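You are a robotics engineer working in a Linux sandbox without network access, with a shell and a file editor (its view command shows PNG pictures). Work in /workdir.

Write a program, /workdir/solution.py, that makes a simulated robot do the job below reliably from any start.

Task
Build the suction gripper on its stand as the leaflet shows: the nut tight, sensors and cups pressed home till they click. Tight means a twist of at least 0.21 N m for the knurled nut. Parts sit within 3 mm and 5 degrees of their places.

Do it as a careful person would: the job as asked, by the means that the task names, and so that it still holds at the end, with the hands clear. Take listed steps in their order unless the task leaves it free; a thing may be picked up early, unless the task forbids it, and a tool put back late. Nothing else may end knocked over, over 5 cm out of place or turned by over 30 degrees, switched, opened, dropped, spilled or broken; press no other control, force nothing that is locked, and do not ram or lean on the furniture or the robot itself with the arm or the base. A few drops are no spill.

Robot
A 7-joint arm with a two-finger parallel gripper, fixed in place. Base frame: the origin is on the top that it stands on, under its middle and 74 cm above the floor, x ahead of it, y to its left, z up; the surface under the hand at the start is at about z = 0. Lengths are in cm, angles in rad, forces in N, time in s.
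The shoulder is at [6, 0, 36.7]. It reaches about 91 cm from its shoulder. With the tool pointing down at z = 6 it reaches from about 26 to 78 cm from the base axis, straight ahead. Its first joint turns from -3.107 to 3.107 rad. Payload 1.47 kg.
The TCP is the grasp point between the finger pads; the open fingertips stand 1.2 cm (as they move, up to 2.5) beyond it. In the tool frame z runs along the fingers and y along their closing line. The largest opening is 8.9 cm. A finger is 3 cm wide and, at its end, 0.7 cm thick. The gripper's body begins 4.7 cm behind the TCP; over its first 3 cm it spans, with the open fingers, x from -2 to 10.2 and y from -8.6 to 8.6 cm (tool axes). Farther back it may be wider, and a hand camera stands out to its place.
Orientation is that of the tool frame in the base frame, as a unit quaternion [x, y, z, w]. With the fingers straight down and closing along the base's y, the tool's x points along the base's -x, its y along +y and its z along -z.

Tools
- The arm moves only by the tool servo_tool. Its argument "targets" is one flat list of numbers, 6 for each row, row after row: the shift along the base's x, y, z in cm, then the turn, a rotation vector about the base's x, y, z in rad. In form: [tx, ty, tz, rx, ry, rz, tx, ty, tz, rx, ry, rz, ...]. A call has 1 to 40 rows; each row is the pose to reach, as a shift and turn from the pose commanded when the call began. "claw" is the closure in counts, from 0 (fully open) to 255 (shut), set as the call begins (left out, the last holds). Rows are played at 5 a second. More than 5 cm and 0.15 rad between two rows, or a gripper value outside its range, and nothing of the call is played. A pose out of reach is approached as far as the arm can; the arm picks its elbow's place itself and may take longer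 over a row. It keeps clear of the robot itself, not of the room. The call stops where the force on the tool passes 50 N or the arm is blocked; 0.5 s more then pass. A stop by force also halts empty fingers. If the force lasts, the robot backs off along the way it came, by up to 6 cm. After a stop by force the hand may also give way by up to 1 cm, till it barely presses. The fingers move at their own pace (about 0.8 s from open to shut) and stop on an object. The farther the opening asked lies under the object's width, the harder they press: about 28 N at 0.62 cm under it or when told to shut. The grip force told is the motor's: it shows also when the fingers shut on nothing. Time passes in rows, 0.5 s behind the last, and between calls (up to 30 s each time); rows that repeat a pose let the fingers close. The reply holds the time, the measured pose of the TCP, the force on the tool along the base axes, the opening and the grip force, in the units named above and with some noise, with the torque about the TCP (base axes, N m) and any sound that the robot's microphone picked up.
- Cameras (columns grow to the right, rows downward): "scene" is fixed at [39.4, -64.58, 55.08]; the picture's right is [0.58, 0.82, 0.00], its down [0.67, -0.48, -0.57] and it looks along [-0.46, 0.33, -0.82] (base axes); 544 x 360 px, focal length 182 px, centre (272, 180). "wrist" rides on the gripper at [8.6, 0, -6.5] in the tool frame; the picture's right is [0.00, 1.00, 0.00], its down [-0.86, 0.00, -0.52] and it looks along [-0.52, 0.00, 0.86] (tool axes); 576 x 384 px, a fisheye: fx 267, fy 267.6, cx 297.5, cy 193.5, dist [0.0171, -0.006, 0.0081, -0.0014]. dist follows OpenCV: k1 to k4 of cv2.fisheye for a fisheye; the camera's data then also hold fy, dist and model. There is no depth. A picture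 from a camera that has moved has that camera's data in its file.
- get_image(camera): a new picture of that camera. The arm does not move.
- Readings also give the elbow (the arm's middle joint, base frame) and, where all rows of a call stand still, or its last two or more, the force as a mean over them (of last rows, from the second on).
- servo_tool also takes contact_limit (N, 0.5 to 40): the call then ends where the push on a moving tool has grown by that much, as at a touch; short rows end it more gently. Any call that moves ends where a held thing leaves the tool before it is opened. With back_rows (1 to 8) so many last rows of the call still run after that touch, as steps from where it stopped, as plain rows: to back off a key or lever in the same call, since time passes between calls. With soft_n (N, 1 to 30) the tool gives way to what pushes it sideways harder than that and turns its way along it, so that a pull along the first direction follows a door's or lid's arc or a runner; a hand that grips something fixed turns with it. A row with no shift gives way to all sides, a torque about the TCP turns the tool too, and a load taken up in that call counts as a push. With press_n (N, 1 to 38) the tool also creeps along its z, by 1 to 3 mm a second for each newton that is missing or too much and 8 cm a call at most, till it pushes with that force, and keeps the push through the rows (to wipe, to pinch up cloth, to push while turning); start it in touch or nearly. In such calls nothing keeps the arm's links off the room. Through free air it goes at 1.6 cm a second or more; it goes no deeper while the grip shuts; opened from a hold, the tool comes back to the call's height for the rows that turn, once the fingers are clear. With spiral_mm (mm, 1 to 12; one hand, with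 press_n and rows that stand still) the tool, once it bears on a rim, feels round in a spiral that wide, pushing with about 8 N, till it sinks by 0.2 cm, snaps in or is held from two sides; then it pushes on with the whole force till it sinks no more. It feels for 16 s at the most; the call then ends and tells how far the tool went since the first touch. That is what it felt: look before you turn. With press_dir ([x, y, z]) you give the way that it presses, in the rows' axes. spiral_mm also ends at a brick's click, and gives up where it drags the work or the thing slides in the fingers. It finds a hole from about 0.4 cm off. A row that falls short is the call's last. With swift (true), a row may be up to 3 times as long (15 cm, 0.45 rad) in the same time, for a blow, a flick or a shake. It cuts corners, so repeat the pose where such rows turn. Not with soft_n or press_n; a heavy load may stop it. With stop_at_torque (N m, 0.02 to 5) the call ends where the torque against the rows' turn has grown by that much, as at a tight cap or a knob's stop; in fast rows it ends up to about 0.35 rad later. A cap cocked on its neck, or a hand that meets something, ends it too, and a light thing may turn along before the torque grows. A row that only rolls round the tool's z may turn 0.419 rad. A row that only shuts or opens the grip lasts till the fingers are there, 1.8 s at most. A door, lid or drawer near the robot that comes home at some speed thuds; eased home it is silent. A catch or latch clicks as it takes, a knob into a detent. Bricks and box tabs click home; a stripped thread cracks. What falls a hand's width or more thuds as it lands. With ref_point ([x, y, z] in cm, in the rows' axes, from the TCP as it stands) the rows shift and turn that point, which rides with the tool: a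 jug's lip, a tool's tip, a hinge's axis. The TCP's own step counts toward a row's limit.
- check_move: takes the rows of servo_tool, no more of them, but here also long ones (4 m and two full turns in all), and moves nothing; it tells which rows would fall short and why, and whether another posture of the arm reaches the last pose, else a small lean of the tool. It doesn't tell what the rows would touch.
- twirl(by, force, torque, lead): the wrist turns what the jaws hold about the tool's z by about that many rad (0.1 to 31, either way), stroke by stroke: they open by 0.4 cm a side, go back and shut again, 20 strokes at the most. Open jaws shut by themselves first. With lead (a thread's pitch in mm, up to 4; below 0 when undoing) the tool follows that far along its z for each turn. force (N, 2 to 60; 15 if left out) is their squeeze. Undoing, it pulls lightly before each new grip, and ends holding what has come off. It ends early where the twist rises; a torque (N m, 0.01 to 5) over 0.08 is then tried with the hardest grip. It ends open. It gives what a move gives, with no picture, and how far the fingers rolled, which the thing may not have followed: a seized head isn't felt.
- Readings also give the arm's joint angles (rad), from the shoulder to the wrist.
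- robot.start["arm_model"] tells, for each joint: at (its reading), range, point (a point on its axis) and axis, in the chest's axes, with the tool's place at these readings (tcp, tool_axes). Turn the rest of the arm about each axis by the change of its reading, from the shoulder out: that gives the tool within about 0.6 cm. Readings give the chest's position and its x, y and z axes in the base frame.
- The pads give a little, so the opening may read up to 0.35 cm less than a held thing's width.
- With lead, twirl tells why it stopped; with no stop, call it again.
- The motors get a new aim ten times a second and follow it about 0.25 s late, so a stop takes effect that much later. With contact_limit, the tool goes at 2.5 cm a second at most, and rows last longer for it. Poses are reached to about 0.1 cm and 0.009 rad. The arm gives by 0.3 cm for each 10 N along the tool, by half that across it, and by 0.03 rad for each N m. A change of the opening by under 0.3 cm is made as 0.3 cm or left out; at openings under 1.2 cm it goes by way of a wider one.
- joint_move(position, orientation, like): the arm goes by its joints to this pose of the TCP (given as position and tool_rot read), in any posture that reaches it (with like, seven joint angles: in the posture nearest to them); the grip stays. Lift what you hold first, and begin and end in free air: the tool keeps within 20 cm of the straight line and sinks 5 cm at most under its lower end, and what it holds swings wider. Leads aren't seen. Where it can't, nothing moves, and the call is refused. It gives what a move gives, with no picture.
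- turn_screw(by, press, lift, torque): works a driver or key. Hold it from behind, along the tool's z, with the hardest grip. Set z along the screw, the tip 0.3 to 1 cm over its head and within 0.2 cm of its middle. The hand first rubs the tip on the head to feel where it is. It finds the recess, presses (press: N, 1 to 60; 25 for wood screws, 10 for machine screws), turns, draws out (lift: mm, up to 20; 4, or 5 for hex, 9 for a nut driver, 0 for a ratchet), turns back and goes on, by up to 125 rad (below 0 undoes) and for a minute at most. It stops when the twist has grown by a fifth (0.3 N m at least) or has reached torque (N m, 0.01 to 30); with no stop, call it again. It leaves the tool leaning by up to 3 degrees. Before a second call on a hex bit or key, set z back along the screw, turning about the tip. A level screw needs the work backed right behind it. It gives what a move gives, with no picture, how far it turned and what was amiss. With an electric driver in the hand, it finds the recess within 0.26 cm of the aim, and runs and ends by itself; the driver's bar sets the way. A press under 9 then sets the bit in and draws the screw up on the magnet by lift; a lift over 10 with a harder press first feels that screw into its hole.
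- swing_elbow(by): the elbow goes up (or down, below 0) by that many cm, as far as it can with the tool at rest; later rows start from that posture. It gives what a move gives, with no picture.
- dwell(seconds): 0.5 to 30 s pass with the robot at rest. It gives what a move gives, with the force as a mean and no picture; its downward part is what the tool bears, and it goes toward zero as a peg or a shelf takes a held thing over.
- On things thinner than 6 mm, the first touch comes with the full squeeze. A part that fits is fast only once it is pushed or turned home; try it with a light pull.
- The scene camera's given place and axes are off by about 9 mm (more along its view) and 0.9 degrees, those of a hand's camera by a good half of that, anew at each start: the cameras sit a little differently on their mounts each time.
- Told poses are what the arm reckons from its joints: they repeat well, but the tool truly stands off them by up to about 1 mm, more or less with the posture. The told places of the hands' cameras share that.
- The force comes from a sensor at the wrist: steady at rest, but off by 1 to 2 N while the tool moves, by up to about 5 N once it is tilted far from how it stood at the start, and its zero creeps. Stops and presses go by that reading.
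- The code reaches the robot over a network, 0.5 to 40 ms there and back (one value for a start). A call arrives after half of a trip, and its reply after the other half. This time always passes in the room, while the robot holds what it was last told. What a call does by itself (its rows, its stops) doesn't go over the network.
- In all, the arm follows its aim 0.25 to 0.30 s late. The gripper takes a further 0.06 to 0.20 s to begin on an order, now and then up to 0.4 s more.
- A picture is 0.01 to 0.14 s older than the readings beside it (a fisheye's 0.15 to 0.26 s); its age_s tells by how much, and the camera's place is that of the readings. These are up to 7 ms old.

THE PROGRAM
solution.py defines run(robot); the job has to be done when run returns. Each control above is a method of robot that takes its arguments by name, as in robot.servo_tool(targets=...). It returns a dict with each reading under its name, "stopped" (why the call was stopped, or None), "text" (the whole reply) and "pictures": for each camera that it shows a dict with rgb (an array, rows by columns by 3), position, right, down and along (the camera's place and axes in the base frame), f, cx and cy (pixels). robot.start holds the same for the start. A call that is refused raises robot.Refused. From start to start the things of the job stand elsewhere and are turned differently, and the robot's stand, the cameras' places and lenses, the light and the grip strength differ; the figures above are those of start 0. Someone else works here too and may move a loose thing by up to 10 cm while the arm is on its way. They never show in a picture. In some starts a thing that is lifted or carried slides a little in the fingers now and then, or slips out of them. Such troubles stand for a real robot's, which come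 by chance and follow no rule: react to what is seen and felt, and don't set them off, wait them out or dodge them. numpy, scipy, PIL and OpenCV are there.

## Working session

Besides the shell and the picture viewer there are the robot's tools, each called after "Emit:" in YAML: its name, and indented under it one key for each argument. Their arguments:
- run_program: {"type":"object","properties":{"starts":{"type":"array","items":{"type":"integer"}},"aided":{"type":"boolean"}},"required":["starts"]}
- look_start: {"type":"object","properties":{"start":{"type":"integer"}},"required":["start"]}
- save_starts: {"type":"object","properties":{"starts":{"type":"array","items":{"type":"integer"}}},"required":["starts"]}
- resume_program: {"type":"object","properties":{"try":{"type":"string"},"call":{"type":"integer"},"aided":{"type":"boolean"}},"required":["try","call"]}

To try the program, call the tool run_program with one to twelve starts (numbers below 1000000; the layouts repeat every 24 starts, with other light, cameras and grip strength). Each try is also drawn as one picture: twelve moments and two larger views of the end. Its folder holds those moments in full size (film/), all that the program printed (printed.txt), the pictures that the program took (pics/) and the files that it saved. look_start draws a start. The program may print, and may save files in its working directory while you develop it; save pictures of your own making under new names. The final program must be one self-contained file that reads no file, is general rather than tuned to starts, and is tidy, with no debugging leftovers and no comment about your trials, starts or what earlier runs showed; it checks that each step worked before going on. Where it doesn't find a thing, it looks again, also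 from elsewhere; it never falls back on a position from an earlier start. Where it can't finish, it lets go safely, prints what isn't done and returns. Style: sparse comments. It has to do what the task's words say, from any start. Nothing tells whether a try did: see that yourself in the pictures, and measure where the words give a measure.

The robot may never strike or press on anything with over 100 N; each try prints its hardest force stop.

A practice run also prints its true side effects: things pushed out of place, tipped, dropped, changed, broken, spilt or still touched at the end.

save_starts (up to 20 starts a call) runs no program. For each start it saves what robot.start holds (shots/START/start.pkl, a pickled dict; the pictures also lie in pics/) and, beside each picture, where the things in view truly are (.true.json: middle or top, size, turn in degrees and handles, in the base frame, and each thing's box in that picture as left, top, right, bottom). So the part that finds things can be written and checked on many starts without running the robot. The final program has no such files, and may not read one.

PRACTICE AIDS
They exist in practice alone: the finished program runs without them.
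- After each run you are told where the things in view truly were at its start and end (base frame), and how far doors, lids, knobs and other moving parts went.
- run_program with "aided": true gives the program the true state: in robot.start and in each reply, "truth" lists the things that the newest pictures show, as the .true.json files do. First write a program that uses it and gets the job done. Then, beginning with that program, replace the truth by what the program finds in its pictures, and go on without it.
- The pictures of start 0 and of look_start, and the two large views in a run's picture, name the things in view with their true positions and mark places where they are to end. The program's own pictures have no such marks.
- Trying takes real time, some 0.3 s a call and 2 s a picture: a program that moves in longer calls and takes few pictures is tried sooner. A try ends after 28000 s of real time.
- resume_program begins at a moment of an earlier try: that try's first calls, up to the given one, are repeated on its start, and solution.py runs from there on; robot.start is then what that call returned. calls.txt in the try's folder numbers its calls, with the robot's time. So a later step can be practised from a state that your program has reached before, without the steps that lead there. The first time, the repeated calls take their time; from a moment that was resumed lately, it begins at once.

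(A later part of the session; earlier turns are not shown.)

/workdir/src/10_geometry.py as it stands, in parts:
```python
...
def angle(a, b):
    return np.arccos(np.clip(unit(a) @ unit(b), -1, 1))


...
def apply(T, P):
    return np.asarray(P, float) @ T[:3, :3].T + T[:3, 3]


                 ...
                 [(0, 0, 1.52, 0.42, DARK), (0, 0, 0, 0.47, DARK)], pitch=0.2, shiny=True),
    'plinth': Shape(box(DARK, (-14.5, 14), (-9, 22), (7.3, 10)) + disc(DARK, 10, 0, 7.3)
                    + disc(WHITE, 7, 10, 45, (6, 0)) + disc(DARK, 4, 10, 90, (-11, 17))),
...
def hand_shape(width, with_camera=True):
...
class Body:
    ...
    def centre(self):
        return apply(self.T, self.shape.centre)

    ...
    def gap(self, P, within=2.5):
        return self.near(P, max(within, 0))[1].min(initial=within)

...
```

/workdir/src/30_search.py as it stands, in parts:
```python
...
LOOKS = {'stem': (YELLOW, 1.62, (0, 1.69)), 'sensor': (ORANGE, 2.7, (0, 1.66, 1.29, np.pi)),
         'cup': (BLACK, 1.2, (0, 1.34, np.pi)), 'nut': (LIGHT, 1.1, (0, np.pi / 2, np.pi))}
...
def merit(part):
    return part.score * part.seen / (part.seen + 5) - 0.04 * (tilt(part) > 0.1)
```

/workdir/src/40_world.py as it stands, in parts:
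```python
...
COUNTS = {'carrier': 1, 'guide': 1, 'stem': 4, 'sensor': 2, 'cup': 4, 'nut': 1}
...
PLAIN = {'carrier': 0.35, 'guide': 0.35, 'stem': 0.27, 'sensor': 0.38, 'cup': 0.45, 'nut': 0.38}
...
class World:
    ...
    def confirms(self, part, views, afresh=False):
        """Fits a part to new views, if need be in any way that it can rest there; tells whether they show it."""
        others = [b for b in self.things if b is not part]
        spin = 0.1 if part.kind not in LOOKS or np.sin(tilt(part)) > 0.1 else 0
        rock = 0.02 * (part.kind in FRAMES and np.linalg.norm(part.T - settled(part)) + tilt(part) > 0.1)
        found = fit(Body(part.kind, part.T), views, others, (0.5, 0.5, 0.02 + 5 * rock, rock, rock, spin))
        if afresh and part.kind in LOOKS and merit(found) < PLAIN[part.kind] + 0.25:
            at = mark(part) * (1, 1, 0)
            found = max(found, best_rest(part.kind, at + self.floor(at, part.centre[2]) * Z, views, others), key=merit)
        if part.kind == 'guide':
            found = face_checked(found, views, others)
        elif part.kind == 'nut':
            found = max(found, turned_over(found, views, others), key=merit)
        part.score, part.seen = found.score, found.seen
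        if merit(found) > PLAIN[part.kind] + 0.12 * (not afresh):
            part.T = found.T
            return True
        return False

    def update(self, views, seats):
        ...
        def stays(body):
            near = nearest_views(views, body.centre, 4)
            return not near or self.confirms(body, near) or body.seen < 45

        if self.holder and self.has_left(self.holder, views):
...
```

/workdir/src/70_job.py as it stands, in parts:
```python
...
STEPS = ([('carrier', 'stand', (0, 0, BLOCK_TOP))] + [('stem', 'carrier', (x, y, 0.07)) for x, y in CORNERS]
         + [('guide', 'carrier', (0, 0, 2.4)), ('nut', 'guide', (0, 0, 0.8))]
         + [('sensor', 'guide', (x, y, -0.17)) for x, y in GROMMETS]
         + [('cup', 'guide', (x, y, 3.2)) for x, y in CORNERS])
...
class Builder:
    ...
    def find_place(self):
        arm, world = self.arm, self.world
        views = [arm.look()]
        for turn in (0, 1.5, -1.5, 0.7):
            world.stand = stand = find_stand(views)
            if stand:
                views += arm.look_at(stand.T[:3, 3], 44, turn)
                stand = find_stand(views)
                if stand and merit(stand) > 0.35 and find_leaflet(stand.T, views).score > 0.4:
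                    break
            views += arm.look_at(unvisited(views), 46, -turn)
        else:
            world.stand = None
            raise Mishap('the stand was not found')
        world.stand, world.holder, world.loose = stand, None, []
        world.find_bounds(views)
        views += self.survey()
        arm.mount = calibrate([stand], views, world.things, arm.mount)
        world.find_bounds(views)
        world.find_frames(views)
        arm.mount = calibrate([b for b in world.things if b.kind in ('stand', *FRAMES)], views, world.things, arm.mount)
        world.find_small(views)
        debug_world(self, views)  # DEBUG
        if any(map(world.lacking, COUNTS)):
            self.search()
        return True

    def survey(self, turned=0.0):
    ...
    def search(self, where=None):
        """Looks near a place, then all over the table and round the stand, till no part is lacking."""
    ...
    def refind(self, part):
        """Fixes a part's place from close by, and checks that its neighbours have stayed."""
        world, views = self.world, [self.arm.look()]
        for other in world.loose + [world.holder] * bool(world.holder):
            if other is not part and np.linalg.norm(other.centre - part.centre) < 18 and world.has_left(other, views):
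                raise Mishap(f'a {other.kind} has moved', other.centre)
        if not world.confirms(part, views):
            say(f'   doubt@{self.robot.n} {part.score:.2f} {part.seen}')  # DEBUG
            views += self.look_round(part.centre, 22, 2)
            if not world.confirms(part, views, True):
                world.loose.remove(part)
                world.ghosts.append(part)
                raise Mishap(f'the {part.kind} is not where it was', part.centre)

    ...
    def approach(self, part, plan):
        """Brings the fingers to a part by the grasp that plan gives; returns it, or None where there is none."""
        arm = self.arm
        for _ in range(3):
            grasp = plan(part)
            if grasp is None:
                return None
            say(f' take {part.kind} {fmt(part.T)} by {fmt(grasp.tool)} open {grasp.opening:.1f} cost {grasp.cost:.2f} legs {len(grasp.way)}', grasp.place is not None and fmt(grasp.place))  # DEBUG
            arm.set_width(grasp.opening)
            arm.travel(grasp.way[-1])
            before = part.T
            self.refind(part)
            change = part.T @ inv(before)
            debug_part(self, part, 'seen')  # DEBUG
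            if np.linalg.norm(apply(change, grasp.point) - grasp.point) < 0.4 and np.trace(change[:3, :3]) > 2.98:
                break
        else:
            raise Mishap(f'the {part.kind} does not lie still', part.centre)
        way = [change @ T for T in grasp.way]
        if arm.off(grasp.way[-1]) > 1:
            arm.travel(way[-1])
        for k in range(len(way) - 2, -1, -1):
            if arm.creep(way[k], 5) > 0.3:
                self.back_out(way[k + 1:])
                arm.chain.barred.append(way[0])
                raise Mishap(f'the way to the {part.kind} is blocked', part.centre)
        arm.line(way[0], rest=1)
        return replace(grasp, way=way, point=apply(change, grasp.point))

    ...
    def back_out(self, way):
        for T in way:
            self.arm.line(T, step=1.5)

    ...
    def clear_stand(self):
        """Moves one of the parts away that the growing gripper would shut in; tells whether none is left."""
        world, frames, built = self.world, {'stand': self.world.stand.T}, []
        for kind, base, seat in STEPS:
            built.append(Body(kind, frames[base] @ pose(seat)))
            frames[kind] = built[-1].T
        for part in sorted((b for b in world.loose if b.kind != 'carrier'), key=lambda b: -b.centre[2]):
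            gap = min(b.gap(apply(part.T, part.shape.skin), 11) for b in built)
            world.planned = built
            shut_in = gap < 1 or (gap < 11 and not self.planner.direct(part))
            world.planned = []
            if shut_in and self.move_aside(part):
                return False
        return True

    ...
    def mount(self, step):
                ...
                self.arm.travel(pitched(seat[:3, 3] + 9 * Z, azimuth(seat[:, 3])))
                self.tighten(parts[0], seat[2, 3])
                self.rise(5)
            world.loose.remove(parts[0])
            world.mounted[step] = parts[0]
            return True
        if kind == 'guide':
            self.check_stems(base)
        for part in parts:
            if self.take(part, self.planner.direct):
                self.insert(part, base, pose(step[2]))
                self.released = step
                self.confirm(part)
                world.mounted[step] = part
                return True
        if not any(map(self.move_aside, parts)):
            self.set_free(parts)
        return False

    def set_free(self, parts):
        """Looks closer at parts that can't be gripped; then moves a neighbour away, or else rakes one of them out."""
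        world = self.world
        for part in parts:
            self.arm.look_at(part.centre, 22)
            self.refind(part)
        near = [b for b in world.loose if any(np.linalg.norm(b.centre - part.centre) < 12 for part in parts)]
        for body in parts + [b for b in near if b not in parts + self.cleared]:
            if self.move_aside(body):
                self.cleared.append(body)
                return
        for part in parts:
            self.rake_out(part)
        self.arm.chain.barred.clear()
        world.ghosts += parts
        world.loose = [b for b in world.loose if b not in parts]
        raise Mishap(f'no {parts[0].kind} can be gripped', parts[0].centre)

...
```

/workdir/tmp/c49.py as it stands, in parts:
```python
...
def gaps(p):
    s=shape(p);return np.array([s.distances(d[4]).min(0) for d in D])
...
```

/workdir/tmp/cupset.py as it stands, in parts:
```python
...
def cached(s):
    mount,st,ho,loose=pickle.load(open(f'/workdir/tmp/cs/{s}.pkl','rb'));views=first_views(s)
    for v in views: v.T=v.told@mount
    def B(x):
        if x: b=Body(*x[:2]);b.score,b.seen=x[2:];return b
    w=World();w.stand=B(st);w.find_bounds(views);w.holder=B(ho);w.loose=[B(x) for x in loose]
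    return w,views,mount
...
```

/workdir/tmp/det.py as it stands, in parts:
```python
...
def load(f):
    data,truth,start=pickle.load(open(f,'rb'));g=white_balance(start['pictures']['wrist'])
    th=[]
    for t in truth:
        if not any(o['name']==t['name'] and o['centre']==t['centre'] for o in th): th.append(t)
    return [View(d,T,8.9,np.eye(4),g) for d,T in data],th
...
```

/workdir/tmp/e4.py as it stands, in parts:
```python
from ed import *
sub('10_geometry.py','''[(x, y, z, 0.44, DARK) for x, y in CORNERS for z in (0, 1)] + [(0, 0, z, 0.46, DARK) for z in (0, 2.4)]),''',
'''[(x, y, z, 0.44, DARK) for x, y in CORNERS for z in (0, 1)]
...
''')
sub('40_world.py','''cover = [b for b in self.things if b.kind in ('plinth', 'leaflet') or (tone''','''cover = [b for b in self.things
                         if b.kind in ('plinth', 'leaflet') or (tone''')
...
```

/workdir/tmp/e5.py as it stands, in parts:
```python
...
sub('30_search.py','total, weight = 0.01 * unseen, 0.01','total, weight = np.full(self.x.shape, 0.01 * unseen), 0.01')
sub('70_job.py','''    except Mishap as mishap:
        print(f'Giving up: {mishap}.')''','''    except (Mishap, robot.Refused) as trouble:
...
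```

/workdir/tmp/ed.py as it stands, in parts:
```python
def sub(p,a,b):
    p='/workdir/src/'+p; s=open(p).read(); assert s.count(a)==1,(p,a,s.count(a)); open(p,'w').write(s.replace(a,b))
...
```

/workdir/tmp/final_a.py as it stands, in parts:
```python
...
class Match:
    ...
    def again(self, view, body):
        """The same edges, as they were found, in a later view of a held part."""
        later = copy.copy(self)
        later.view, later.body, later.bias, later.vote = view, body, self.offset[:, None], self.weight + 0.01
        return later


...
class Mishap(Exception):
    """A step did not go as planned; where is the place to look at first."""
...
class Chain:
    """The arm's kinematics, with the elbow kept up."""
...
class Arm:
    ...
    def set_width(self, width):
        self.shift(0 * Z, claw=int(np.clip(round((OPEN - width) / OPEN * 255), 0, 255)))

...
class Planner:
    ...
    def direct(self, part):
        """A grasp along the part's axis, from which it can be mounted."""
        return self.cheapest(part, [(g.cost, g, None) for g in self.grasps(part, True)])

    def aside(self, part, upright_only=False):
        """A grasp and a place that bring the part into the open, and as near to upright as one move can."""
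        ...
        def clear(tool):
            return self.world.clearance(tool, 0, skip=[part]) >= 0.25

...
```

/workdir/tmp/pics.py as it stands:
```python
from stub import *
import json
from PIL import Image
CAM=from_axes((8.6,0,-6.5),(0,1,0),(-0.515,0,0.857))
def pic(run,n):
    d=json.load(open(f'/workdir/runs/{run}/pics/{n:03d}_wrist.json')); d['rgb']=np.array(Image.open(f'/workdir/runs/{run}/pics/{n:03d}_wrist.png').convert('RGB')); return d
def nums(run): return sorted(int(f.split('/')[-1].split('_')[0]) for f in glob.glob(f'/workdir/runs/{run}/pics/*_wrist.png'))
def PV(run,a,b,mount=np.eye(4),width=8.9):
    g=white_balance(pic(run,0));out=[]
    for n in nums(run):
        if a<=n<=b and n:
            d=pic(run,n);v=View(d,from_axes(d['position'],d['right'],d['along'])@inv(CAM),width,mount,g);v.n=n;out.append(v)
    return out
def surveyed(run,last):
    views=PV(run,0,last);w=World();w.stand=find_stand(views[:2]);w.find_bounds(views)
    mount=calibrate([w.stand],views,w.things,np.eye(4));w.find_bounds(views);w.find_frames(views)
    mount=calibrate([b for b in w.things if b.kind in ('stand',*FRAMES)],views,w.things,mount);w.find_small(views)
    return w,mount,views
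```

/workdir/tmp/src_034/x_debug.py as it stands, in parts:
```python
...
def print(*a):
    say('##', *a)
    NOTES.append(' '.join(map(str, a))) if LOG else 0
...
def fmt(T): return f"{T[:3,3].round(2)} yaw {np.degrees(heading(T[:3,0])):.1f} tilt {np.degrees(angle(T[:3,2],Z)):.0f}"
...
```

```bash
cd /workdir/tmp; export OMP_NUM_THREADS=1 OPENBLAS_NUM_THREADS=1; sed -i '/^p0=/,$d' c49.py; cat >> c49.py <<'F'
for p in ([14,-13.2,22,7.3,10,10,0,0,7.],[14.3,-13.5,22.3,7.3,10.3,10.5,0,0,7.]):
    G=gaps(np.array(p));print(np.percentile(G.min(1),[0,10,50,75,90,100]).round(1))
G=gaps(np.array([14,-13.2,22,7.3,10,10,0,0,7.]))
for d,g in zip(D,G):
    if g.min()>0.6: print(d[:4],g.round(1))
F
python3 c49.py
```

```text
[-1.1 -0.5  0.1  0.3  0.7  1.8]
[-1.4 -0.8 -0.1  0.   0.5  1.3]
(-1.11, 0, 4.5, 0) [1.8 8.1 5.3]
(-1.11, -0.2, 4.5, 0) [1.3 6.9 4.3]
(-1.11, -0.4, 4.5, 0) [1.3 5.8 5.4]
(-1.11, -0.6, 4.5, 0) [1.2 4.7 6.6]
(-1.11, -0.8, 4.5, 0) [0.8 3.7 7.2]
(-1.57, -0.2, 4.5, 0) [0.8 3.3 3.3]
(1.1, 0, 4.5, 0) [ 0.9 12.8 11.3]
(1.1, 0, 4.5, -0.5) [ 1.  11.6  9.6]
(1.1, -0.2, 4.5, -0.5) [ 0.7 12.5  9.7]
```

```bash
cd /workdir/tmp; export OMP_NUM_THREADS=1 OPENBLAS_NUM_THREADS=1; cat > e6.py <<'F'
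from ed import *
sub('10_geometry.py','(-9, 22), (7.3, 10)','(-13.2, 22), (7.3, 10)')
sub('40_world.py','''        """Fits a part to new views, if need be in any way that it can rest there; tells whether they show it."""
''','''        """Fits a part to new views and tells whether they show it.

        Afresh, a small part may rest there in any way, and a faint outline will do where it lies as it did."""
''')
sub('40_world.py','''        if merit(found) > PLAIN[part.kind] + 0.12 * (not afresh):
            part.T = found.T
            return True
        return False
''','''        stayed = part.kind in LOOKS and np.linalg.norm(found.centre - part.centre) + angle(found.axis, part.axis) < 0.3
        if merit(found) > (PLAIN[part.kind] * (0.7 if stayed else 1) if afresh else PLAIN[part.kind] + 0.12):
            part.T = found.T
            return True
        return False

    def forget(self, part):
        """Strikes a part off, and trusts less in finding it at that place again."""
        self.loose.remove(part)
        self.ghosts.append(part)
''')
sub('40_world.py','''            return not near or self.confirms(body, near) or body.seen < 45
''','''            return (not near or self.confirms(body, near) or body.seen < 45
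                    or (body.kind in LOOKS and self.confirms(body, near, True)))
''')
sub('70_job.py','''                world.loose.remove(part)
                world.ghosts.append(part)
''','''                world.forget(part)
''')
sub('70_job.py','''        world.ghosts += parts
        world.loose = [b for b in world.loose if b not in parts]
''','''        for part in parts:
            world.forget(part)
''')
sub('70_job.py','''            arm.set_width(grasp.opening)
            self.back_out(grasp.way[1:])
            raise Mishap(f'the grip''','''            arm.set_width(grasp.opening)
            self.back_out(grasp.way[1:])
            self.world.forget(part)
            raise Mishap(f'the grip''')
sub('70_job.py','''        if any(map(world.lacking, COUNTS)):
            self.search()
        return True
''','''        return True
''')
sub('70_job.py','''        for kind, base, seat in STEPS:
            built.append''','''        if any(map(world.lacking, COUNTS)) and self.searches < 3:
            world.ghosts = []
            raise Mishap('not all parts were found')
        for kind, base, seat in STEPS:
            built.append''')
F
python3 e6.py; cd ..; ./build.sh dev; cd tmp; cat > c51.py <<'F'
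from cupset import *
ch=Chain(pickle.load(open('/workdir/runs/034_start110/survey0.pkl','rb'))[2])
for s in (62,14,38,110):
    w,views,mount=cached(s);pl=Planner(w,ch)
    p=min((b for b in w.loose if b.kind=='sensor'),key=lambda b:np.linalg.norm(b.centre-(13,-14.2,2)))
    w.loose=[b for b in w.loose if b.kind in ('sensor','cup')]
    for k in range(3):
        t=time.time();d=pl.direct(p);g=pl.aside(p)
        print(s,p.centre.round(1),d and d.cost,g and (round(g.cost,2),fmt(g.tool),g.tool[:3,2].round(2),len(g.way),g.opening,round(w.plinth.gap(apply(g.tool,hand_shape(round(g.opening,1)).skin)),2)),round(time.time()-t,1))
        if g: ch.barred.append(g.tool)
    ch.barred.clear()
F
python3 c51.py
```

```text
62 [ 13.1 -14.3   2. ] None (np.float64(1.32), '[ 13.24 -14.94   4.49] yaw -78.6 tilt 157', array([-0.08,  0.38, -0.92]), 4, 2.88, np.float64(1.1)) 3.7
62 [ 13.1 -14.3   2. ] None (np.float64(1.47), '[ 13.45 -15.02   4.42] yaw -63.6 tilt 151', array([-0.21,  0.43, -0.88]), 4, 2.88, np.float64(1.1)) 4.9
62 [ 13.1 -14.3   2. ] None (np.float64(1.7), '[ 13.07 -15.09   4.42] yaw -93.6 tilt 151', array([ 0.03,  0.48, -0.88]), 4, 2.88, np.float64(1.33)) 5.6
14 [ 13.2 -14.3   2. ] None (np.float64(1.29), '[ 13.3  -14.96   4.49] yaw -78.4 tilt 157', array([-0.08,  0.38, -0.92]), 4, 2.88, np.float64(1.14)) 4.0
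14 [ 13.2 -14.3   2. ] None (np.float64(1.4), '[ 13.52 -15.03   4.42] yaw -63.4 tilt 151', array([-0.21,  0.43, -0.88]), 4, 2.88, np.float64(1.13)) 4.3
14 [ 13.2 -14.3   2. ] None (np.float64(1.7), '[ 13.13 -15.11   4.42] yaw -93.4 tilt 151', array([ 0.03,  0.48, -0.88]), 4, 2.88, np.float64(1.36)) 6.0
38 [ 13.2 -14.2   2. ] None (np.float64(1.44), '[ 13.31 -14.78   4.5 ] yaw -78.1 tilt 157', array([-0.08,  0.38, -0.92]), 4, 2.88, np.float64(1.02)) 4.2
38 [ 13.2 -14.2   2. ] None (np.float64(1.5), '[ 13.59 -14.98   4.35] yaw -63.1 tilt 146', array([-0.26,  0.5 , -0.83]), 4, np.float64(2.884784946190625), np.float64(1.34)) 4.6
38 [ 13.2 -14.2   2. ] None (np.float64(1.7), '[ 13.14 -14.94   4.43] yaw -93.1 tilt 151', array([ 0.03,  0.48, -0.88]), 4, 2.88, np.float64(1.22)) 5.0
110 [ 13.  -14.4   2. ] None (np.float64(1.38), '[ 13.09 -14.97   4.47] yaw -79.1 tilt 157', array([-0.07,  0.38, -0.92]), 4, 2.88, np.float64(1.08)) 3.9
110 [ 13.  -14.4   2. ] None (np.float64(1.5), '[ 13.37 -15.17   4.32] yaw -64.1 tilt 146', array([-0.25,  0.51, -0.83]), 4, np.float64(2.905888006854382), np.float64(1.4)) 4.8
110 [ 13.  -14.4   2. ] None (np.float64(1.7), '[ 12.92 -15.12   4.4 ] yaw -94.1 tilt 151', array([ 0.03,  0.48, -0.88]), 4, 2.88, np.float64(1.34)) 5.5
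```

```bash
cd /workdir; ls; ls runs | tail -20; cat build.sh; wc -l src/*.py
```

```text
__pycache__
build.sh
pics
runs
shots
solution.py
src
start0
tmp
036_start51
036_start52
036_start53
036_start54
036_start55
036_start56
036_start57
037_start58
037_start59
037_start60
037_start61
037_start62
037_start63
037_start64
037_start65
037_start66
037_start67
037_start68
037_start69
038_start14
#!/bin/bash
# build.sh dev|final
cd /workdir
if [ "$1" = final ]; then cat src/[1-7]0_*.py | grep -v '# DEBUG$' > solution.py; else cat src/[1-7]0_*.py src/x_debug.py > solution.py; fi
python3 -c "compile(open('/workdir/solution.py').read(),'s','exec')"
   263 src/10_geometry.py
   239 src/20_vision.py
   267 src/30_search.py
   246 src/40_world.py
   259 src/50_arm.py
   277 src/60_plan.py
   499 src/70_job.py
    45 src/base.py
    26 src/exp1.py
    41 src/exp2.py
    53 src/exp3.py
     8 src/exp4.py
    62 src/exp5.py
    20 src/exp6.py
    26 src/x_arm.py
    52 src/x_debug.py
  2383 total
```

```bash
cd /workdir; ./build.sh final; python3 tmp/lint.py; awk 'length>120' solution.py; md5sum solution.py; wc -l solution.py; diff tmp/final_a.py solution.py; cp solution.py tmp/final_b.py
```

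```text
unused def run
undefined []
72570ee459d26885a9184068eec88aeb  solution.py
2019 solution.py
213c213
<     'plinth': Shape(box(DARK, (-14.5, 14), (-9, 22), (7.3, 10)) + disc(DARK, 10, 0, 7.3)
---
>     'plinth': Shape(box(DARK, (-14.5, 14), (-13.2, 22), (7.3, 10)) + disc(DARK, 10, 0, 7.3)
898c898,900
<         """Fits a part to new views, if need be in any way that it can rest there; tells whether they show it."""
---
>         """Fits a part to new views and tells whether they show it.
> 
>         Afresh, a small part may rest there in any way, and a faint outline will do where it lies as it did."""
911c913,914
<         if merit(found) > PLAIN[part.kind] + 0.12 * (not afresh):
---
>         stayed = part.kind in LOOKS and np.linalg.norm(found.centre - part.centre) + angle(found.axis, part.axis) < 0.3
>         if merit(found) > (PLAIN[part.kind] * (0.7 if stayed else 1) if afresh else PLAIN[part.kind] + 0.12):
915a919,923
>     def forget(self, part):
>         """Strikes a part off, and trusts less in finding it at that place again."""
>         self.loose.remove(part)
>         self.ghosts.append(part)
> 
920c928,929
<             return not near or self.confirms(body, near) or body.seen < 45
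---
>             return (not near or self.confirms(body, near) or body.seen < 45
>                     or (body.kind in LOOKS and self.confirms(body, near, True)))
1625,1626d1633
<         if any(map(world.lacking, COUNTS)):
<             self.search()
1670,1671c1677
<                 world.loose.remove(part)
<                 world.ghosts.append(part)
---
>                 world.forget(part)
1743a1750
>             self.world.forget(part)
1833a1841,1843
>         if any(map(world.lacking, COUNTS)) and self.searches < 3:
>             world.ghosts = []
>             raise Mishap('not all parts were found')
1894,1895c1904,1905
<         world.ghosts += parts
<         world.loose = [b for b in world.loose if b not in parts]
---
>         for part in parts:
>             world.forget(part)
```

```bash
cd /workdir; sed -n 1,520p solution.py
```

```text
"""Builds the suction gripper on its stand. Lengths are in cm, angles in rad, poses are 4 x 4."""
import copy
import itertools
from dataclasses import dataclass, replace
from functools import cached_property, lru_cache

import cv2
import numpy as np
from scipy import ndimage
from scipy.spatial.transform import Rotation

X, Y, Z = np.eye(3)


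# ---------------------------------------------------------------- geometry

def unit(v):
    return v / (np.linalg.norm(v, axis=-1, keepdims=True) + 1e-12)


def wrap(a):
    return (a + np.pi) % (2 * np.pi) - np.pi


def heading(v):
    return np.arctan2(v[1], v[0])


def angle(a, b):
    return np.arccos(np.clip(unit(a) @ unit(b), -1, 1))


def pose(at=(0, 0, 0), turn=(0, 0, 0)):
    T = np.eye(4)
    T[:3, :3] = cv2.Rodrigues(np.array(turn, float))[0]
    T[:3, 3] = at
    return T


def from_axes(at, x, z):
    z = unit(np.asarray(z, float))
    y = unit(np.cross(z, x))
    T = np.eye(4)
    T[:3] = np.column_stack([np.cross(y, z), y, z, at])
    return T


def inv(T):
    return np.linalg.inv(T)


def apply(T, P):
    return np.asarray(P, float) @ T[:3, :3].T + T[:3, 3]


def shifted(T, d):
    return pose(d) @ T


def turn_between(A, B):
    return Rotation.from_matrix(B[:3, :3] @ A[:3, :3].T).as_rotvec()


def ring(r, z=0.0, n=24, at=(0, 0)):
    a = (np.arange(n) + 0.5) * 2 * np.pi / n
    return np.column_stack([at[0] + r * np.cos(a), at[1] + r * np.sin(a), np.full(n, z)])


# ---------------------------------------------------------------- shapes

STEEL, DARK, RED, BRASS, WHITE, SLATE, AMBER = range(7)
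# The mix of R, G and B in which each material stands out; steel can be lighter or darker than its ground.
CONTRAST = np.array([[0.6, 0.4, 0], [-0.33, -0.33, -0.34], [1, -0.5, -0.5], [0.5, 0.5, -1], [0.6, 0.4, 0],
                     [0, -0.3, -0.7], [0.4, 0.35, -0.75]])
# Materials in the same group differ little from each other.
GROUP = np.array([STEEL, DARK, RED, BRASS, STEEL, DARK, AMBER, -1])


def box(material, x, y, z):
    lo, hi = np.array([sorted(x), sorted(y), sorted(z)]).T
    return [[*(lo + hi) / 2, *(hi - lo) / 2, 0, 0, material]]


def lathe(material, *profile, at=(0, 0)):
    return [[*at, (z0 + z1) / 2, (r0 + r1) / 2, (r0 + r1) / 2, (z1 - z0) / 2, 1, (r1 - r0) / (z1 - z0), material]
            for (r0, z0), (r1, z1) in zip(profile, profile[1:]) if z1 > z0]


def disc(material, r, z0, z1, at=(0, 0)):
    return lathe(material, (r, z0), (r, z1), at=at)


class Shape:
    """Boxes and upright cones, with round marks (x, y, z, radius, material) that face up, or down at z = 0.

    On a shiny shape the creases between two visible faces show as well as the outline."""

    def __init__(self, solids, marks=(), pitch=0.5, shiny=False):
        s = np.array(solids, float)
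        self.mid, self.half, self.round, self.slope = s[:, :3], s[:, 3:6], s[:, 6] > 0, s[:, 7]
        self.material = s[:, 8].astype(int)
        self.marks, self.pitch, self.shiny = marks, pitch, shiny
        reach = self.half + np.outer(abs(self.slope) * self.half[:, 2], [1, 1, 0])
        self.lo, self.hi = (self.mid - reach).min(0), (self.mid + reach).max(0)
        self.centre = (self.lo + self.hi) / 2

    def distances(self, P):
        (x, y, z), (w, d, h) = P.T[..., None] - self.mid.T[:, None], self.half.T
        a, b, c = abs(x) - w, abs(y) - d, abs(z) - h
        if self.round.any():
            a = np.where(self.round, np.sqrt(x * x + y * y) - w - self.slope * np.clip(z, -h, h), a)
            b = np.where(self.round, -99, b)
        outside = np.sqrt(np.maximum(a, 0) ** 2 + np.maximum(b, 0) ** 2 + np.maximum(c, 0) ** 2)
        return outside + np.minimum(np.maximum(np.maximum(a, b), c), 0)

    @lru_cache(256)
    def shells(self):
        """Points all over the surface of each solid."""
        out = []
        for mid, half, is_round, slope in zip(self.mid, self.half, self.round, self.slope):
            step = max(0.4, min(half.min(), 1.5), half.max() / 8)
            ticks = [np.linspace(-h, h, int(np.ceil(2 * h / step)) + 1) for h in half]
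            if is_round:
                out.append(np.vstack([mid + ring(half[0] + slope * z, z, 12) for z in ticks[2]]))
            else:
                P = np.stack(np.meshgrid(*ticks), -1).reshape(-1, 3)
                out.append(mid + P[(abs(P) > half - 1e-6).any(1)])
        return out

    @cached_property
    def skin(self):
        return np.vstack(self.shells())

    @lru_cache(64)
    def creases(self):
        """Points on the sharp edges: rows of point, both faces' normals and material."""
        rows = []
        for mid, half, is_round, slope, material in zip(self.mid, self.half, self.round, self.slope, self.material):
            if is_round:
                for s in (-1, 1):
                    r = half[0] + s * slope * half[2]
                    for n in ring(1, n=max(12, int(2 * np.pi * r / self.pitch))):
                        rows.append([*(mid + r * n + s * half[2] * Z), *(s * Z), *unit(n - slope * Z), material])
                continue
            for k, s, t in itertools.product(range(3), (-1, 1), (-1, 1)):
                along, a, b = np.roll(np.eye(3), -k, 0)
                n = max(1, int(2 * half[k] / self.pitch))
                for u in (np.arange(n) + 0.5) * 2 / n - 1:
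                    rows.append([*(mid + half * (u * along + s * a + t * b)), *(s * a), *(t * b), material])
        return np.array(rows)

    def contour(self, eye):
        """Edges seen from eye: points, tangents, outward directions, materials, and the normals of inner ones."""
        c = self.creases()
        P, a, b = c[:, :3], c[:, 3:6], c[:, 6:9]
        facing = np.array([(unit(eye - P) * n).sum(1) for n in (a, b)])
        inner = (facing.min(0) > 0.2) & self.shiny
        rows = [np.column_stack([P, np.cross(a, b), a + b, c[:, 9], unit(a + b) * inner[:, None]])]
        rows[0] = rows[0][(facing.prod(0) < 0) | inner]
        for i in np.flatnonzero(self.round):
            e, r, h, slope = eye - self.mid[i], self.half[i, 0], self.half[i, 2], self.slope[i]
            k = (r + slope * e[2]) / (np.hypot(e[0], e[1]) + 1e-9)
            count = max(1, int(2 * np.hypot(h, h * slope) / self.pitch))
            for side in (-1, 1) if abs(k) < 1 else ():
                t = heading(e) + side * np.arccos(k)
                n = np.array([np.cos(t), np.sin(t), 0])
                rows += [[*(self.mid[i] + (r + slope * z) * n + z * Z), *(Z + slope * n), *(n - slope * Z),
                          self.material[i], 0, 0, 0] for z in ((np.arange(count) + 0.5) * 2 / count - 1) * h]
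        for x, y, z, r, material in self.marks:
            face = Z if z else -Z
            if unit(eye - (x, y, z)) @ face > 0.4:
                rows += [[*((x, y, z) + r * n), -n[1], n[0], 0, *n, material, *face] for n in ring(1, n=12)]
        rows = np.vstack(rows)
        P, tangent = rows[:, :3], unit(rows[:, 3:6])
        out = unit(np.cross(tangent, eye - P))
        out *= np.copysign(1, (out * rows[:, 6:9]).sum(1))[:, None]
        return P, tangent, out, rows[:, 9].astype(int), rows[:, 10:]


def h_frame(material, thick):
    return (box(material, (-4.32, 4.32), (-1.79, 1.79), (0, thick))
            + box(material, (4.32, 6.68), (-5.48, 5.48), (0, thick))
            + box(material, (-6.68, -4.32), (-5.48, 5.48), (0, thick)))


CORNERS = [(x, y) for x in (-5.5, 5.5) for y in (-4.2, 4.2)]
GROMMETS = [(-5.5, 0), (5.5, 0)]
BLOCK_TOP = 6.2
HOLDER_TOP = 1.6
SHAPES = {
    'stand': Shape(box(SLATE, (-5.97, 5.97), (-4.49, 4.49), (0, 1)) + box(SLATE, (-8.18, 8.18), (-1.2, 1.2), (0, 0.5))
                   + disc(DARK, 2.45, 1, 3) + disc(STEEL, 3.6, 3, 3.7)
                   + box(STEEL, (-2.98, 2.98), (-1.88, 1.88), (3.7, BLOCK_TOP))
                   + box(STEEL, (-1.9, 1.9), (-3.1, -1.88), (4.3, 5.4)) + disc(STEEL, 0.4, BLOCK_TOP, 10.75),
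                   [(x, 0, 0.8, 0.47, WHITE) for x in (-7.15, 7.15)]),
    'holder': Shape(box(DARK, (-10, 10), (-7.5, 7.5), (0, 0.4)) + box(WHITE, (-10, 10), (-7.5, 7.5), (0.4, HOLDER_TOP)),
                    pitch=1.0),
    'leaflet': Shape(box(WHITE, (-21, 21), (0, 29.7), (-0.3, 0)), pitch=1.5),
    'carrier': Shape(h_frame(STEEL, 1.0) + disc(STEEL, 1.1, 1.0, 2.4),
                     [(x, y, z, 0.44, DARK) for x, y in CORNERS for z in (0, 1)]
                     + [(0, 0, z, 0.46, DARK) for z in (0, 2.4)]),
    'guide': Shape(h_frame(RED, 0.8) + sum((disc(DARK, 1.05, 0.8, 1.03, at) for at in GROMMETS), []),
                   [(x, y, z, 0.47, DARK) for x, y in CORNERS + [(0, 0)] for z in (0, 0.8)]
                   + [(x, y, 0, 0.62, DARK) for x, y in GROMMETS]),
    'stem': Shape(disc(STEEL, 0.39, 0, 0.93) + disc(BRASS, 0.78, 0.93, 2.32) + disc(STEEL, 0.39, 2.32, 5.5)
                  + disc(STEEL, 0.27, 5.5, 6.28), pitch=0.2),
    'sensor': Shape(disc(STEEL, 0.58, 0, 1.2) + disc(STEEL, 0.93, 1.2, 1.45) + disc(AMBER, 0.69, 1.45, 3.93),
                    [(0, 0, 3.96, 0.38, STEEL)], pitch=0.2),
    'cup': Shape(lathe(DARK, (0.83, 0), (0.83, 1.0), (1.16, 1.32), (0.82, 1.68), (1.29, 2.13), (1.29, 2.19)),
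                 [(0, 0, 2.1, 0.2, DARK)], pitch=0.2),
    'nut': Shape(disc(STEEL, 0.8, 0, 0.5) + disc(STEEL, 1.36, 0.5, 1.52),
                 [(0, 0, 1.52, 0.42, DARK), (0, 0, 0, 0.47, DARK)], pitch=0.2, shiny=True),
    'plinth': Shape(box(DARK, (-14.5, 14), (-13.2, 22), (7.3, 10)) + disc(DARK, 10, 0, 7.3)
                    + disc(WHITE, 7, 10, 45, (6, 0)) + disc(DARK, 4, 10, 90, (-11, 17))),
    'wall': Shape(box(WHITE, (0, 20), (-200, 200), (-10, 200))),
}


def tip_depth(width):
    """How far the fingertips stand beyond the TCP; they move on an arc."""
    return np.sqrt(5.5 ** 2 - (width / 2 - 0.9) ** 2) - 3.0


@lru_cache(256)
def hand_shape(width, with_camera=True):
    g, tip = width / 2, tip_depth(width)
    solids = (box(DARK, (-2, 3.8), (-5.3, 5.3), (-7.7, -6.5)) + box(WHITE, (-3.8, 3.8), (-5.3, 5.3), (-16, -7.7))
              + box(WHITE, (-5, 5), (-5, 5), (-30, -16))
              + box(DARK, (-6.6, -3.8), (-2.5, 2.5), (-16, -9)) + box(DARK, (3.8, 8), (-0.9, 0.9), (-15, -9)))
    for s in (-1, 1):
        for outer, back, front in ((0.7, 1.9, 0), (1.3, 4.2, 1.9), (2.0, 5.6, 4.2), (3.3, 6.5, 5.6),
                                   (min(5.0, 8.7 - g), 10, 6.5)):
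            solids += box(DARK, (-1.52, 1.52), (s * g, s * (g + outer)), (tip - back, tip - front))
    if with_camera:
        solids += box(DARK, (7, 10.3), (-1.9, 1.9), (-10.5, -5.3)) + box(DARK, (7, 11.9), (-1.9, 1.9), (-10.5, -7))
    return Shape(solids)


class Body:
    def __init__(self, kind, T, shape=None):
        self.kind, self.T, self.shape = kind, T, shape or SHAPES[kind]
        self.score, self.seen = 0.0, 0

    @property
    def centre(self):
        return apply(self.T, self.shape.centre)

    @property
    def axis(self):
        return self.T[:3, 2]

    def near(self, P, within):
        """Indices of the points that may lie within that distance, and their distances to each solid."""
        q = (P - self.T[:3, 3]) @ self.T[:3, :3]
        x, y, z = (abs(q - self.shape.centre) < self.shape.hi - self.shape.centre + within).T
        i = np.flatnonzero(x & y & z)
        return i, self.shape.distances(q[i]) if len(i) else np.zeros((0, 1))

    def gap(self, P, within=2.5):
        return self.near(P, max(within, 0))[1].min(initial=within)

    def gap_to(self, other):
        return min(a.gap(apply(b.T, b.shape.skin)) for a, b in ((self, other), (other, self)))


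# ---------------------------------------------------------------- pictures

TABLE_BLUE = np.array([70, 100, 145])
SOLID, BLACK, SCARLET, ORANGE, YELLOW, LIGHT, EDGE, HOLE = range(8)


def ramp(v, zero, one):
    return np.clip((v - zero) / (one - zero), 0, 1)


def white_balance(picture):
    """The gains that bring the table top to its standard colour."""
    rgb = cv2.blur(np.asarray(picture['rgb'], np.float32), (5, 5)).reshape(-1, 3)
    rgb = rgb[rgb[:, 2] > 50]
    blueness = rgb[:, 2] / (rgb[:, 0] + 1)
    return (TABLE_BLUE / np.median(rgb[blueness > 0.85 * np.percentile(blueness, 95)], 0)).astype(np.float32)


class View:
    """A picture, with the tool's pose and the hand's opening when it was taken."""

    def __init__(self, picture, tool, width, mount, gains):
        self.data, self.tool = picture, tool
        self.rgb = np.asarray(picture['rgb'], np.float32) * gains
        self.told = from_axes(picture['position'], picture['right'], picture['along'])
        self.T = self.told @ mount
        self.hand = Body('hand', tool, hand_shape(round(width, 1), False))

    @cached_property
    def tones(self):
        """How well each pixel fits each tone, from 0 to 1; SOLID is all that is not table."""
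        r, g, b = cv2.split(cv2.GaussianBlur(self.rgb, (0, 0), 0.7))
        level, warmth, hue = (r + g + b) / 3, (r - b) / (r + b + 10), (g - b) / np.maximum(r - b, 1)
        solid, warm = ramp(warmth, -0.26, -0.14), ramp(warmth, 0.14, 0.26)
        return [solid, ramp(warmth, -0.3, -0.2) * ramp(level, 55, 38), warm * ramp(hue, 0.22, 0.12),
                warm * ramp(hue, 0.1, 0.2) * ramp(hue, 0.58, 0.48), warm * ramp(hue, 0.48, 0.58),
                solid * (1 - warm) * ramp(level, 60, 95),
                ramp(np.hypot(*np.gradient(level)) / np.sqrt(level + 10), 0.1, 0.8),
                ramp(level / (cv2.blur(level, (15, 15)) + 1), 0.9, 0.6)]

    @cached_property
    def grain(self):
        smooth = cv2.blur(self.rgb[100:-100, 100:-100], (1, 3))
        return np.median(np.linalg.norm(smooth[:, 2:] - smooth[:, :-2], axis=2)) / 1.7

    def unhidden(self, bodies, tall=2.5):
        """1 where the picture shows neither the hand nor what stands that tall of these bodies."""
        mask = np.ones(self.rgb.shape[:2], np.float32)
        for body in [self.hand, *bodies]:
            for P in body.shape.shells():
                P = apply(body.T, P)
                if P[:, 2].max() > tall:
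                    uv = self.project(P)[(P - self.eye) @ self.T[:3, 2] > 0.5]
                    if len(uv) > 2:
                        cv2.fillConvexPoly(mask, cv2.convexHull(uv.round().astype(np.int32)), 0)
        return cv2.erode(mask, np.ones((5, 5)))

    @property
    def eye(self):
        return self.T[:3, 3]

    def project(self, P, T=None):
        T, c = self.T if T is None else T, self.data
        q = (P - T[:3, 3]) @ T[:3, :3]
        r = np.hypot(q[..., 0], q[..., 1]) + 1e-9
        if c.get('model') == 'fisheye':
            t = np.arctan2(r, q[..., 2])
            k, t2 = c['dist'], np.minimum(t * t, 2.0)
            scale = t * (1 + t2 * (k[0] + t2 * (k[1] + t2 * (k[2] + t2 * k[3])))) / r
        else:
            scale = 1 / np.maximum(q[..., 2], 1e-3)
        return np.stack([c['cx'] + c['f'] * scale * q[..., 0], c['cy'] + c.get('fy', c['f']) * scale * q[..., 1]], -1)

    def inside(self, uv, border=4):
        c, (h, w) = self.data, self.rgb.shape[:2]
        u, v = uv[..., 0], uv[..., 1]
        ok = (u > border) & (u < w - 1 - border) & (v > border) & (v < h - 1 - border)
        if c.get('model') == 'fisheye':
            ok &= np.hypot(u - c['cx'], v - c['cy']) < 1.07 * c['f'] - border
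        return ok

    def shows(self, point):
        ray = self.eye + np.outer(np.arange(4, 14, 0.5), unit(point - self.eye))
        return self.inside(self.project(point), 12) and self.hand.gap(ray) > 0

    def sample(self, image, uv):
        return cv2.remap(image, uv.astype(np.float32), None, cv2.INTER_LINEAR)

    def outline(self, body, others):
        """The visible outline of a body: points in its frame, picture normals, materials, and which are faint."""
        P, tangent, out, material, face = body.shape.contour(apply(inv(body.T), self.eye))
        W, is_mark = apply(body.T, P), face.any(1)
        uv = self.project(W)
        i = np.flatnonzero(self.inside(uv, 6))
        start = apply(body.T, P[i] + np.where(is_mark[i, None], 0.14 * face[i], 0.05 * out[i]))
        ray = unit(start - self.eye)
        distance = np.linalg.norm(start - self.eye, axis=1)[:, None]
        steps = np.hstack([np.minimum(np.arange(4, 14, 0.6) - distance, -1),
                           np.maximum(np.sinh(np.linspace(-2.9, 2.4, 60)) * 1.6, 2 - distance)])
        line = (start[:, None] + steps[..., None] * ray[:, None]).reshape(-1, 3)
        met, own = np.full(steps.shape, -1), np.zeros(steps.shape, bool)
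        for other in [self.hand] + [b for b in others if b is not body] + [body]:
            margin = 0 if other is body else 0.2 if other is self.hand else 0.03
            j, d = other.near(line, margin + 0.01)
            within = d.min(1) < margin
            met.flat[j[within]] = other.shape.material[d.argmin(1)[within]]
            own.flat[j[within]] = other is body or other is self.hand
        first = np.arange(len(i)), (met >= 0).argmax(1)
        faint = (GROUP[met[first]] == GROUP[material[i]]) & ~is_mark[i]
        keep = ((met[first] < 0) | (steps[first] > 0.01)) & ~(faint & own[first]) & (W[i, 2] > -0.3)
        faint |= is_mark[i] & (material[i] == DARK) & (body.shape.material == DARK).all()
        i, faint = i[keep], faint[keep]
        along = unit(self.project(apply(body.T, P[i] + 0.02 * tangent[i])) - uv[i])
        normal = along[:, ::-1] * (1, -1)
        normal *= np.sign(((self.project(apply(body.T, P[i] + 0.02 * out[i])) - uv[i]) * normal).sum(1))[:, None]
        return P[i], normal, material[i], faint

    def find_edges(self, uv, normal, material, faint, span):
        """The likeliest edge across each outline point: its offset in px and its strength."""
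        s = np.arange(-2 * span - 3, 2 * span + 4) / 2
        along = normal[:, ::-1] * (1, -1)
        colour = sum(self.sample(self.rgb, (uv + k * along)[:, None] + s[:, None] * normal[:, None])
                     for k in (-1, 0, 1)) / 3
        drop = colour[:, :-4] - colour[:, 4:]
        step = (drop * CONTRAST[material][:, None]).sum(2)
        either = faint | (material == STEEL)
        step[either] = np.linalg.norm(drop[either], axis=2) / 1.7
        s = s[2:-2]
        peak = (step[:, 1:-1] >= step[:, :-2]) & (step[:, 1:-1] >= step[:, 2:])
        weighed = np.sqrt(np.maximum(step[:, 1:-1], 0)) * peak * np.exp(-0.5 * (s[1:-1] / (0.8 * span)) ** 2)
        k, n = weighed.argmax(1) + 1, np.arange(len(uv))
        a, b, c = step[n, k - 1], step[n, k], step[n, k + 1]
        offset = s[k] + 0.25 * np.clip((a - c) / np.minimum(a - 2 * b + c, -1e-6), -1, 1)
        return offset, np.where(weighed.max(1) > 0, b, 0)


def solve(residuals, spread, weights, scale, start=None):
    """Robust Gauss-Newton; spread is the prior deviation of each unknown from zero."""
    spread = np.asarray(spread, float)
    x = np.zeros(len(spread)) if start is None else np.array(start, float)
    free = np.flatnonzero(spread > 0)
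    r = residuals(x)
    J = np.column_stack([(residuals(x + 1e-4 * np.eye(len(x))[k]) - r) / 1e-4 for k in free])
    prior, dx = np.diag(spread[free] ** -2.0), np.zeros(len(free))
    for _ in range(5):
        w = weights / (1 + ((r + J @ dx) / scale) ** 2) ** 2
        dx = -np.linalg.solve(J.T @ (w[:, None] * J) + prior, J.T @ (w * r) + prior @ x[free])
    x[free] += dx
    return x


class Match:
    """The edges that a view shows along a body's outline."""

    def __init__(self, view, body, others):
        self.view, self.body, self.bias = view, body, 0.0
        self.P, self.normal, self.material, self.faint = view.outline(body, others)
        self.vote = np.where(self.faint, 0.5, 1)

    def search(self, span):
        uv = self.view.project(apply(self.body.T, self.P))
        self.offset, strength = self.view.find_edges(uv + self.bias * self.normal, self.normal, self.material,
                                                     self.faint, span)
        self.found = uv + self.offset[:, None] * self.normal
        self.weight = self.vote * np.clip((strength - 1 - 1.6 * self.view.grain) / np.where(self.faint, 6, 15), 0, 1)

    def misses(self, T, camera=None):
        return ((self.view.project(apply(T, self.P), camera) - self.found) * self.normal).sum(1)

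    def again(self, view, body):
        """The same edges, as they were found, in a later view of a held part."""
        later = copy.copy(self)
        later.view, later.body, later.bias, later.vote = view, body, self.offset[:, None], self.weight + 0.01
        return later


def matches(bodies, views, others):
    found = [Match(view, body, others) for body in bodies for view in views]
    return [m for m in found if len(m.P) >= 6]


def nudged(T, x, about, axes=np.eye(3)):
    """T after a shift x[:3] and a turn x[3:] about a point, both in the given axes."""
    return pose(about + axes @ x[:3], axes @ x[3:]) @ pose(-about) @ T


def support(found):
    """The share of the outline that lies on an edge of the right kind."""
    for m in found:
        m.search(2)
    hits = sum((m.weight / (1 + (m.offset / 0.8) ** 4)).sum() for m in found)
    return hits / sum(m.vote.sum() for m in found) if found else 0.0


def fit(body, views, others, spread, spans=(6, 4, 3, 2, 2), axes=np.eye(3), about=None, like=None):
    """Moves the body onto the edges in the views, as far as spread (3 shifts, 3 turns) allows."""
    T0, x, found = body.T, np.zeros(6), []
    about = body.centre if about is None else about
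    for k, span in enumerate(spans):
        if k in (0, len(spans) - 2):
            found = [like.again(view, body) for view in views] if like else matches([body], views, others)
        if not found:
            break
        for m in found:
            m.search(span)
        x = solve(lambda x: np.concatenate([m.misses(nudged(T0, x, about, axes)) for m in found]), spread,
                  np.concatenate([m.weight for m in found]), span / 2, x)
        body.T = nudged(T0, x, about, axes)
    body.score, body.seen = support(found), sum(len(m.P) for m in found)
    return body


def calibrate(bodies, views, others, mount, spans=(8, 6, 4, 3, 2, 2)):
    """Fits the camera's true seat on the hand together with bodies that lie on the table."""
    x = np.r_[mount[:3, 3], turn_between(np.eye(4), mount), np.zeros(6 * len(bodies))]
    spread = np.r_[[0.6] * 3, [0.012] * 3, [2, 2, 0.02, 0, 0, 0.2] * len(bodies)]
    starts = [(b.T, b.centre) for b in bodies]

    def place(x):
        return {b: nudged(T, x[6 * k + 6:6 * k + 12], about) for k, (b, (T, about)) in enumerate(zip(bodies, starts))}

    def residuals(x):
        T, seat = place(x), pose(x[:3], x[3:6])
        return np.concatenate([m.misses(T[m.body], m.view.told @ seat) for m in found])

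    for k, span in enumerate(spans):
        if k in (0, len(spans) - 3):
            found = matches(bodies, views, others)
        for m in found:
            m.search(span)
        x = solve(residuals, spread, np.concatenate([m.weight for m in found]), span / 2, x)
        mount = pose(x[:3], x[3:6])
        for view in views:
            view.T = view.told @ mount
        for body, T in place(x).items():
            body.T = T
    return mount


# ---------------------------------------------------------------- finding things

class Map:
    """The views laid onto a grid over the table, in the axes of a frame."""

    def __init__(self, frame, x, y, step, views, cover=(), tall=2.5):
        self.frame, self.step, self.views = frame, step, views
        self.x, self.y = np.meshgrid(np.arange(*x, step), np.arange(*y, step))
        self.points = apply(frame, np.dstack([self.x, self.y, 0 * self.x]))
        self.open = [view.unhidden(cover, tall) for view in views]

    def crop(self):
        """Leaves out what the views show beyond the grid's rim."""
        rim = np.vstack([self.points[0], self.points[:, -1], self.points[-1, ::-1], self.points[::-1, 0]])
        for view, mask in zip(self.views, self.open):
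            mask *= cv2.fillPoly(np.zeros_like(mask), [view.project(rim).round().astype(np.int32)], 1)
```

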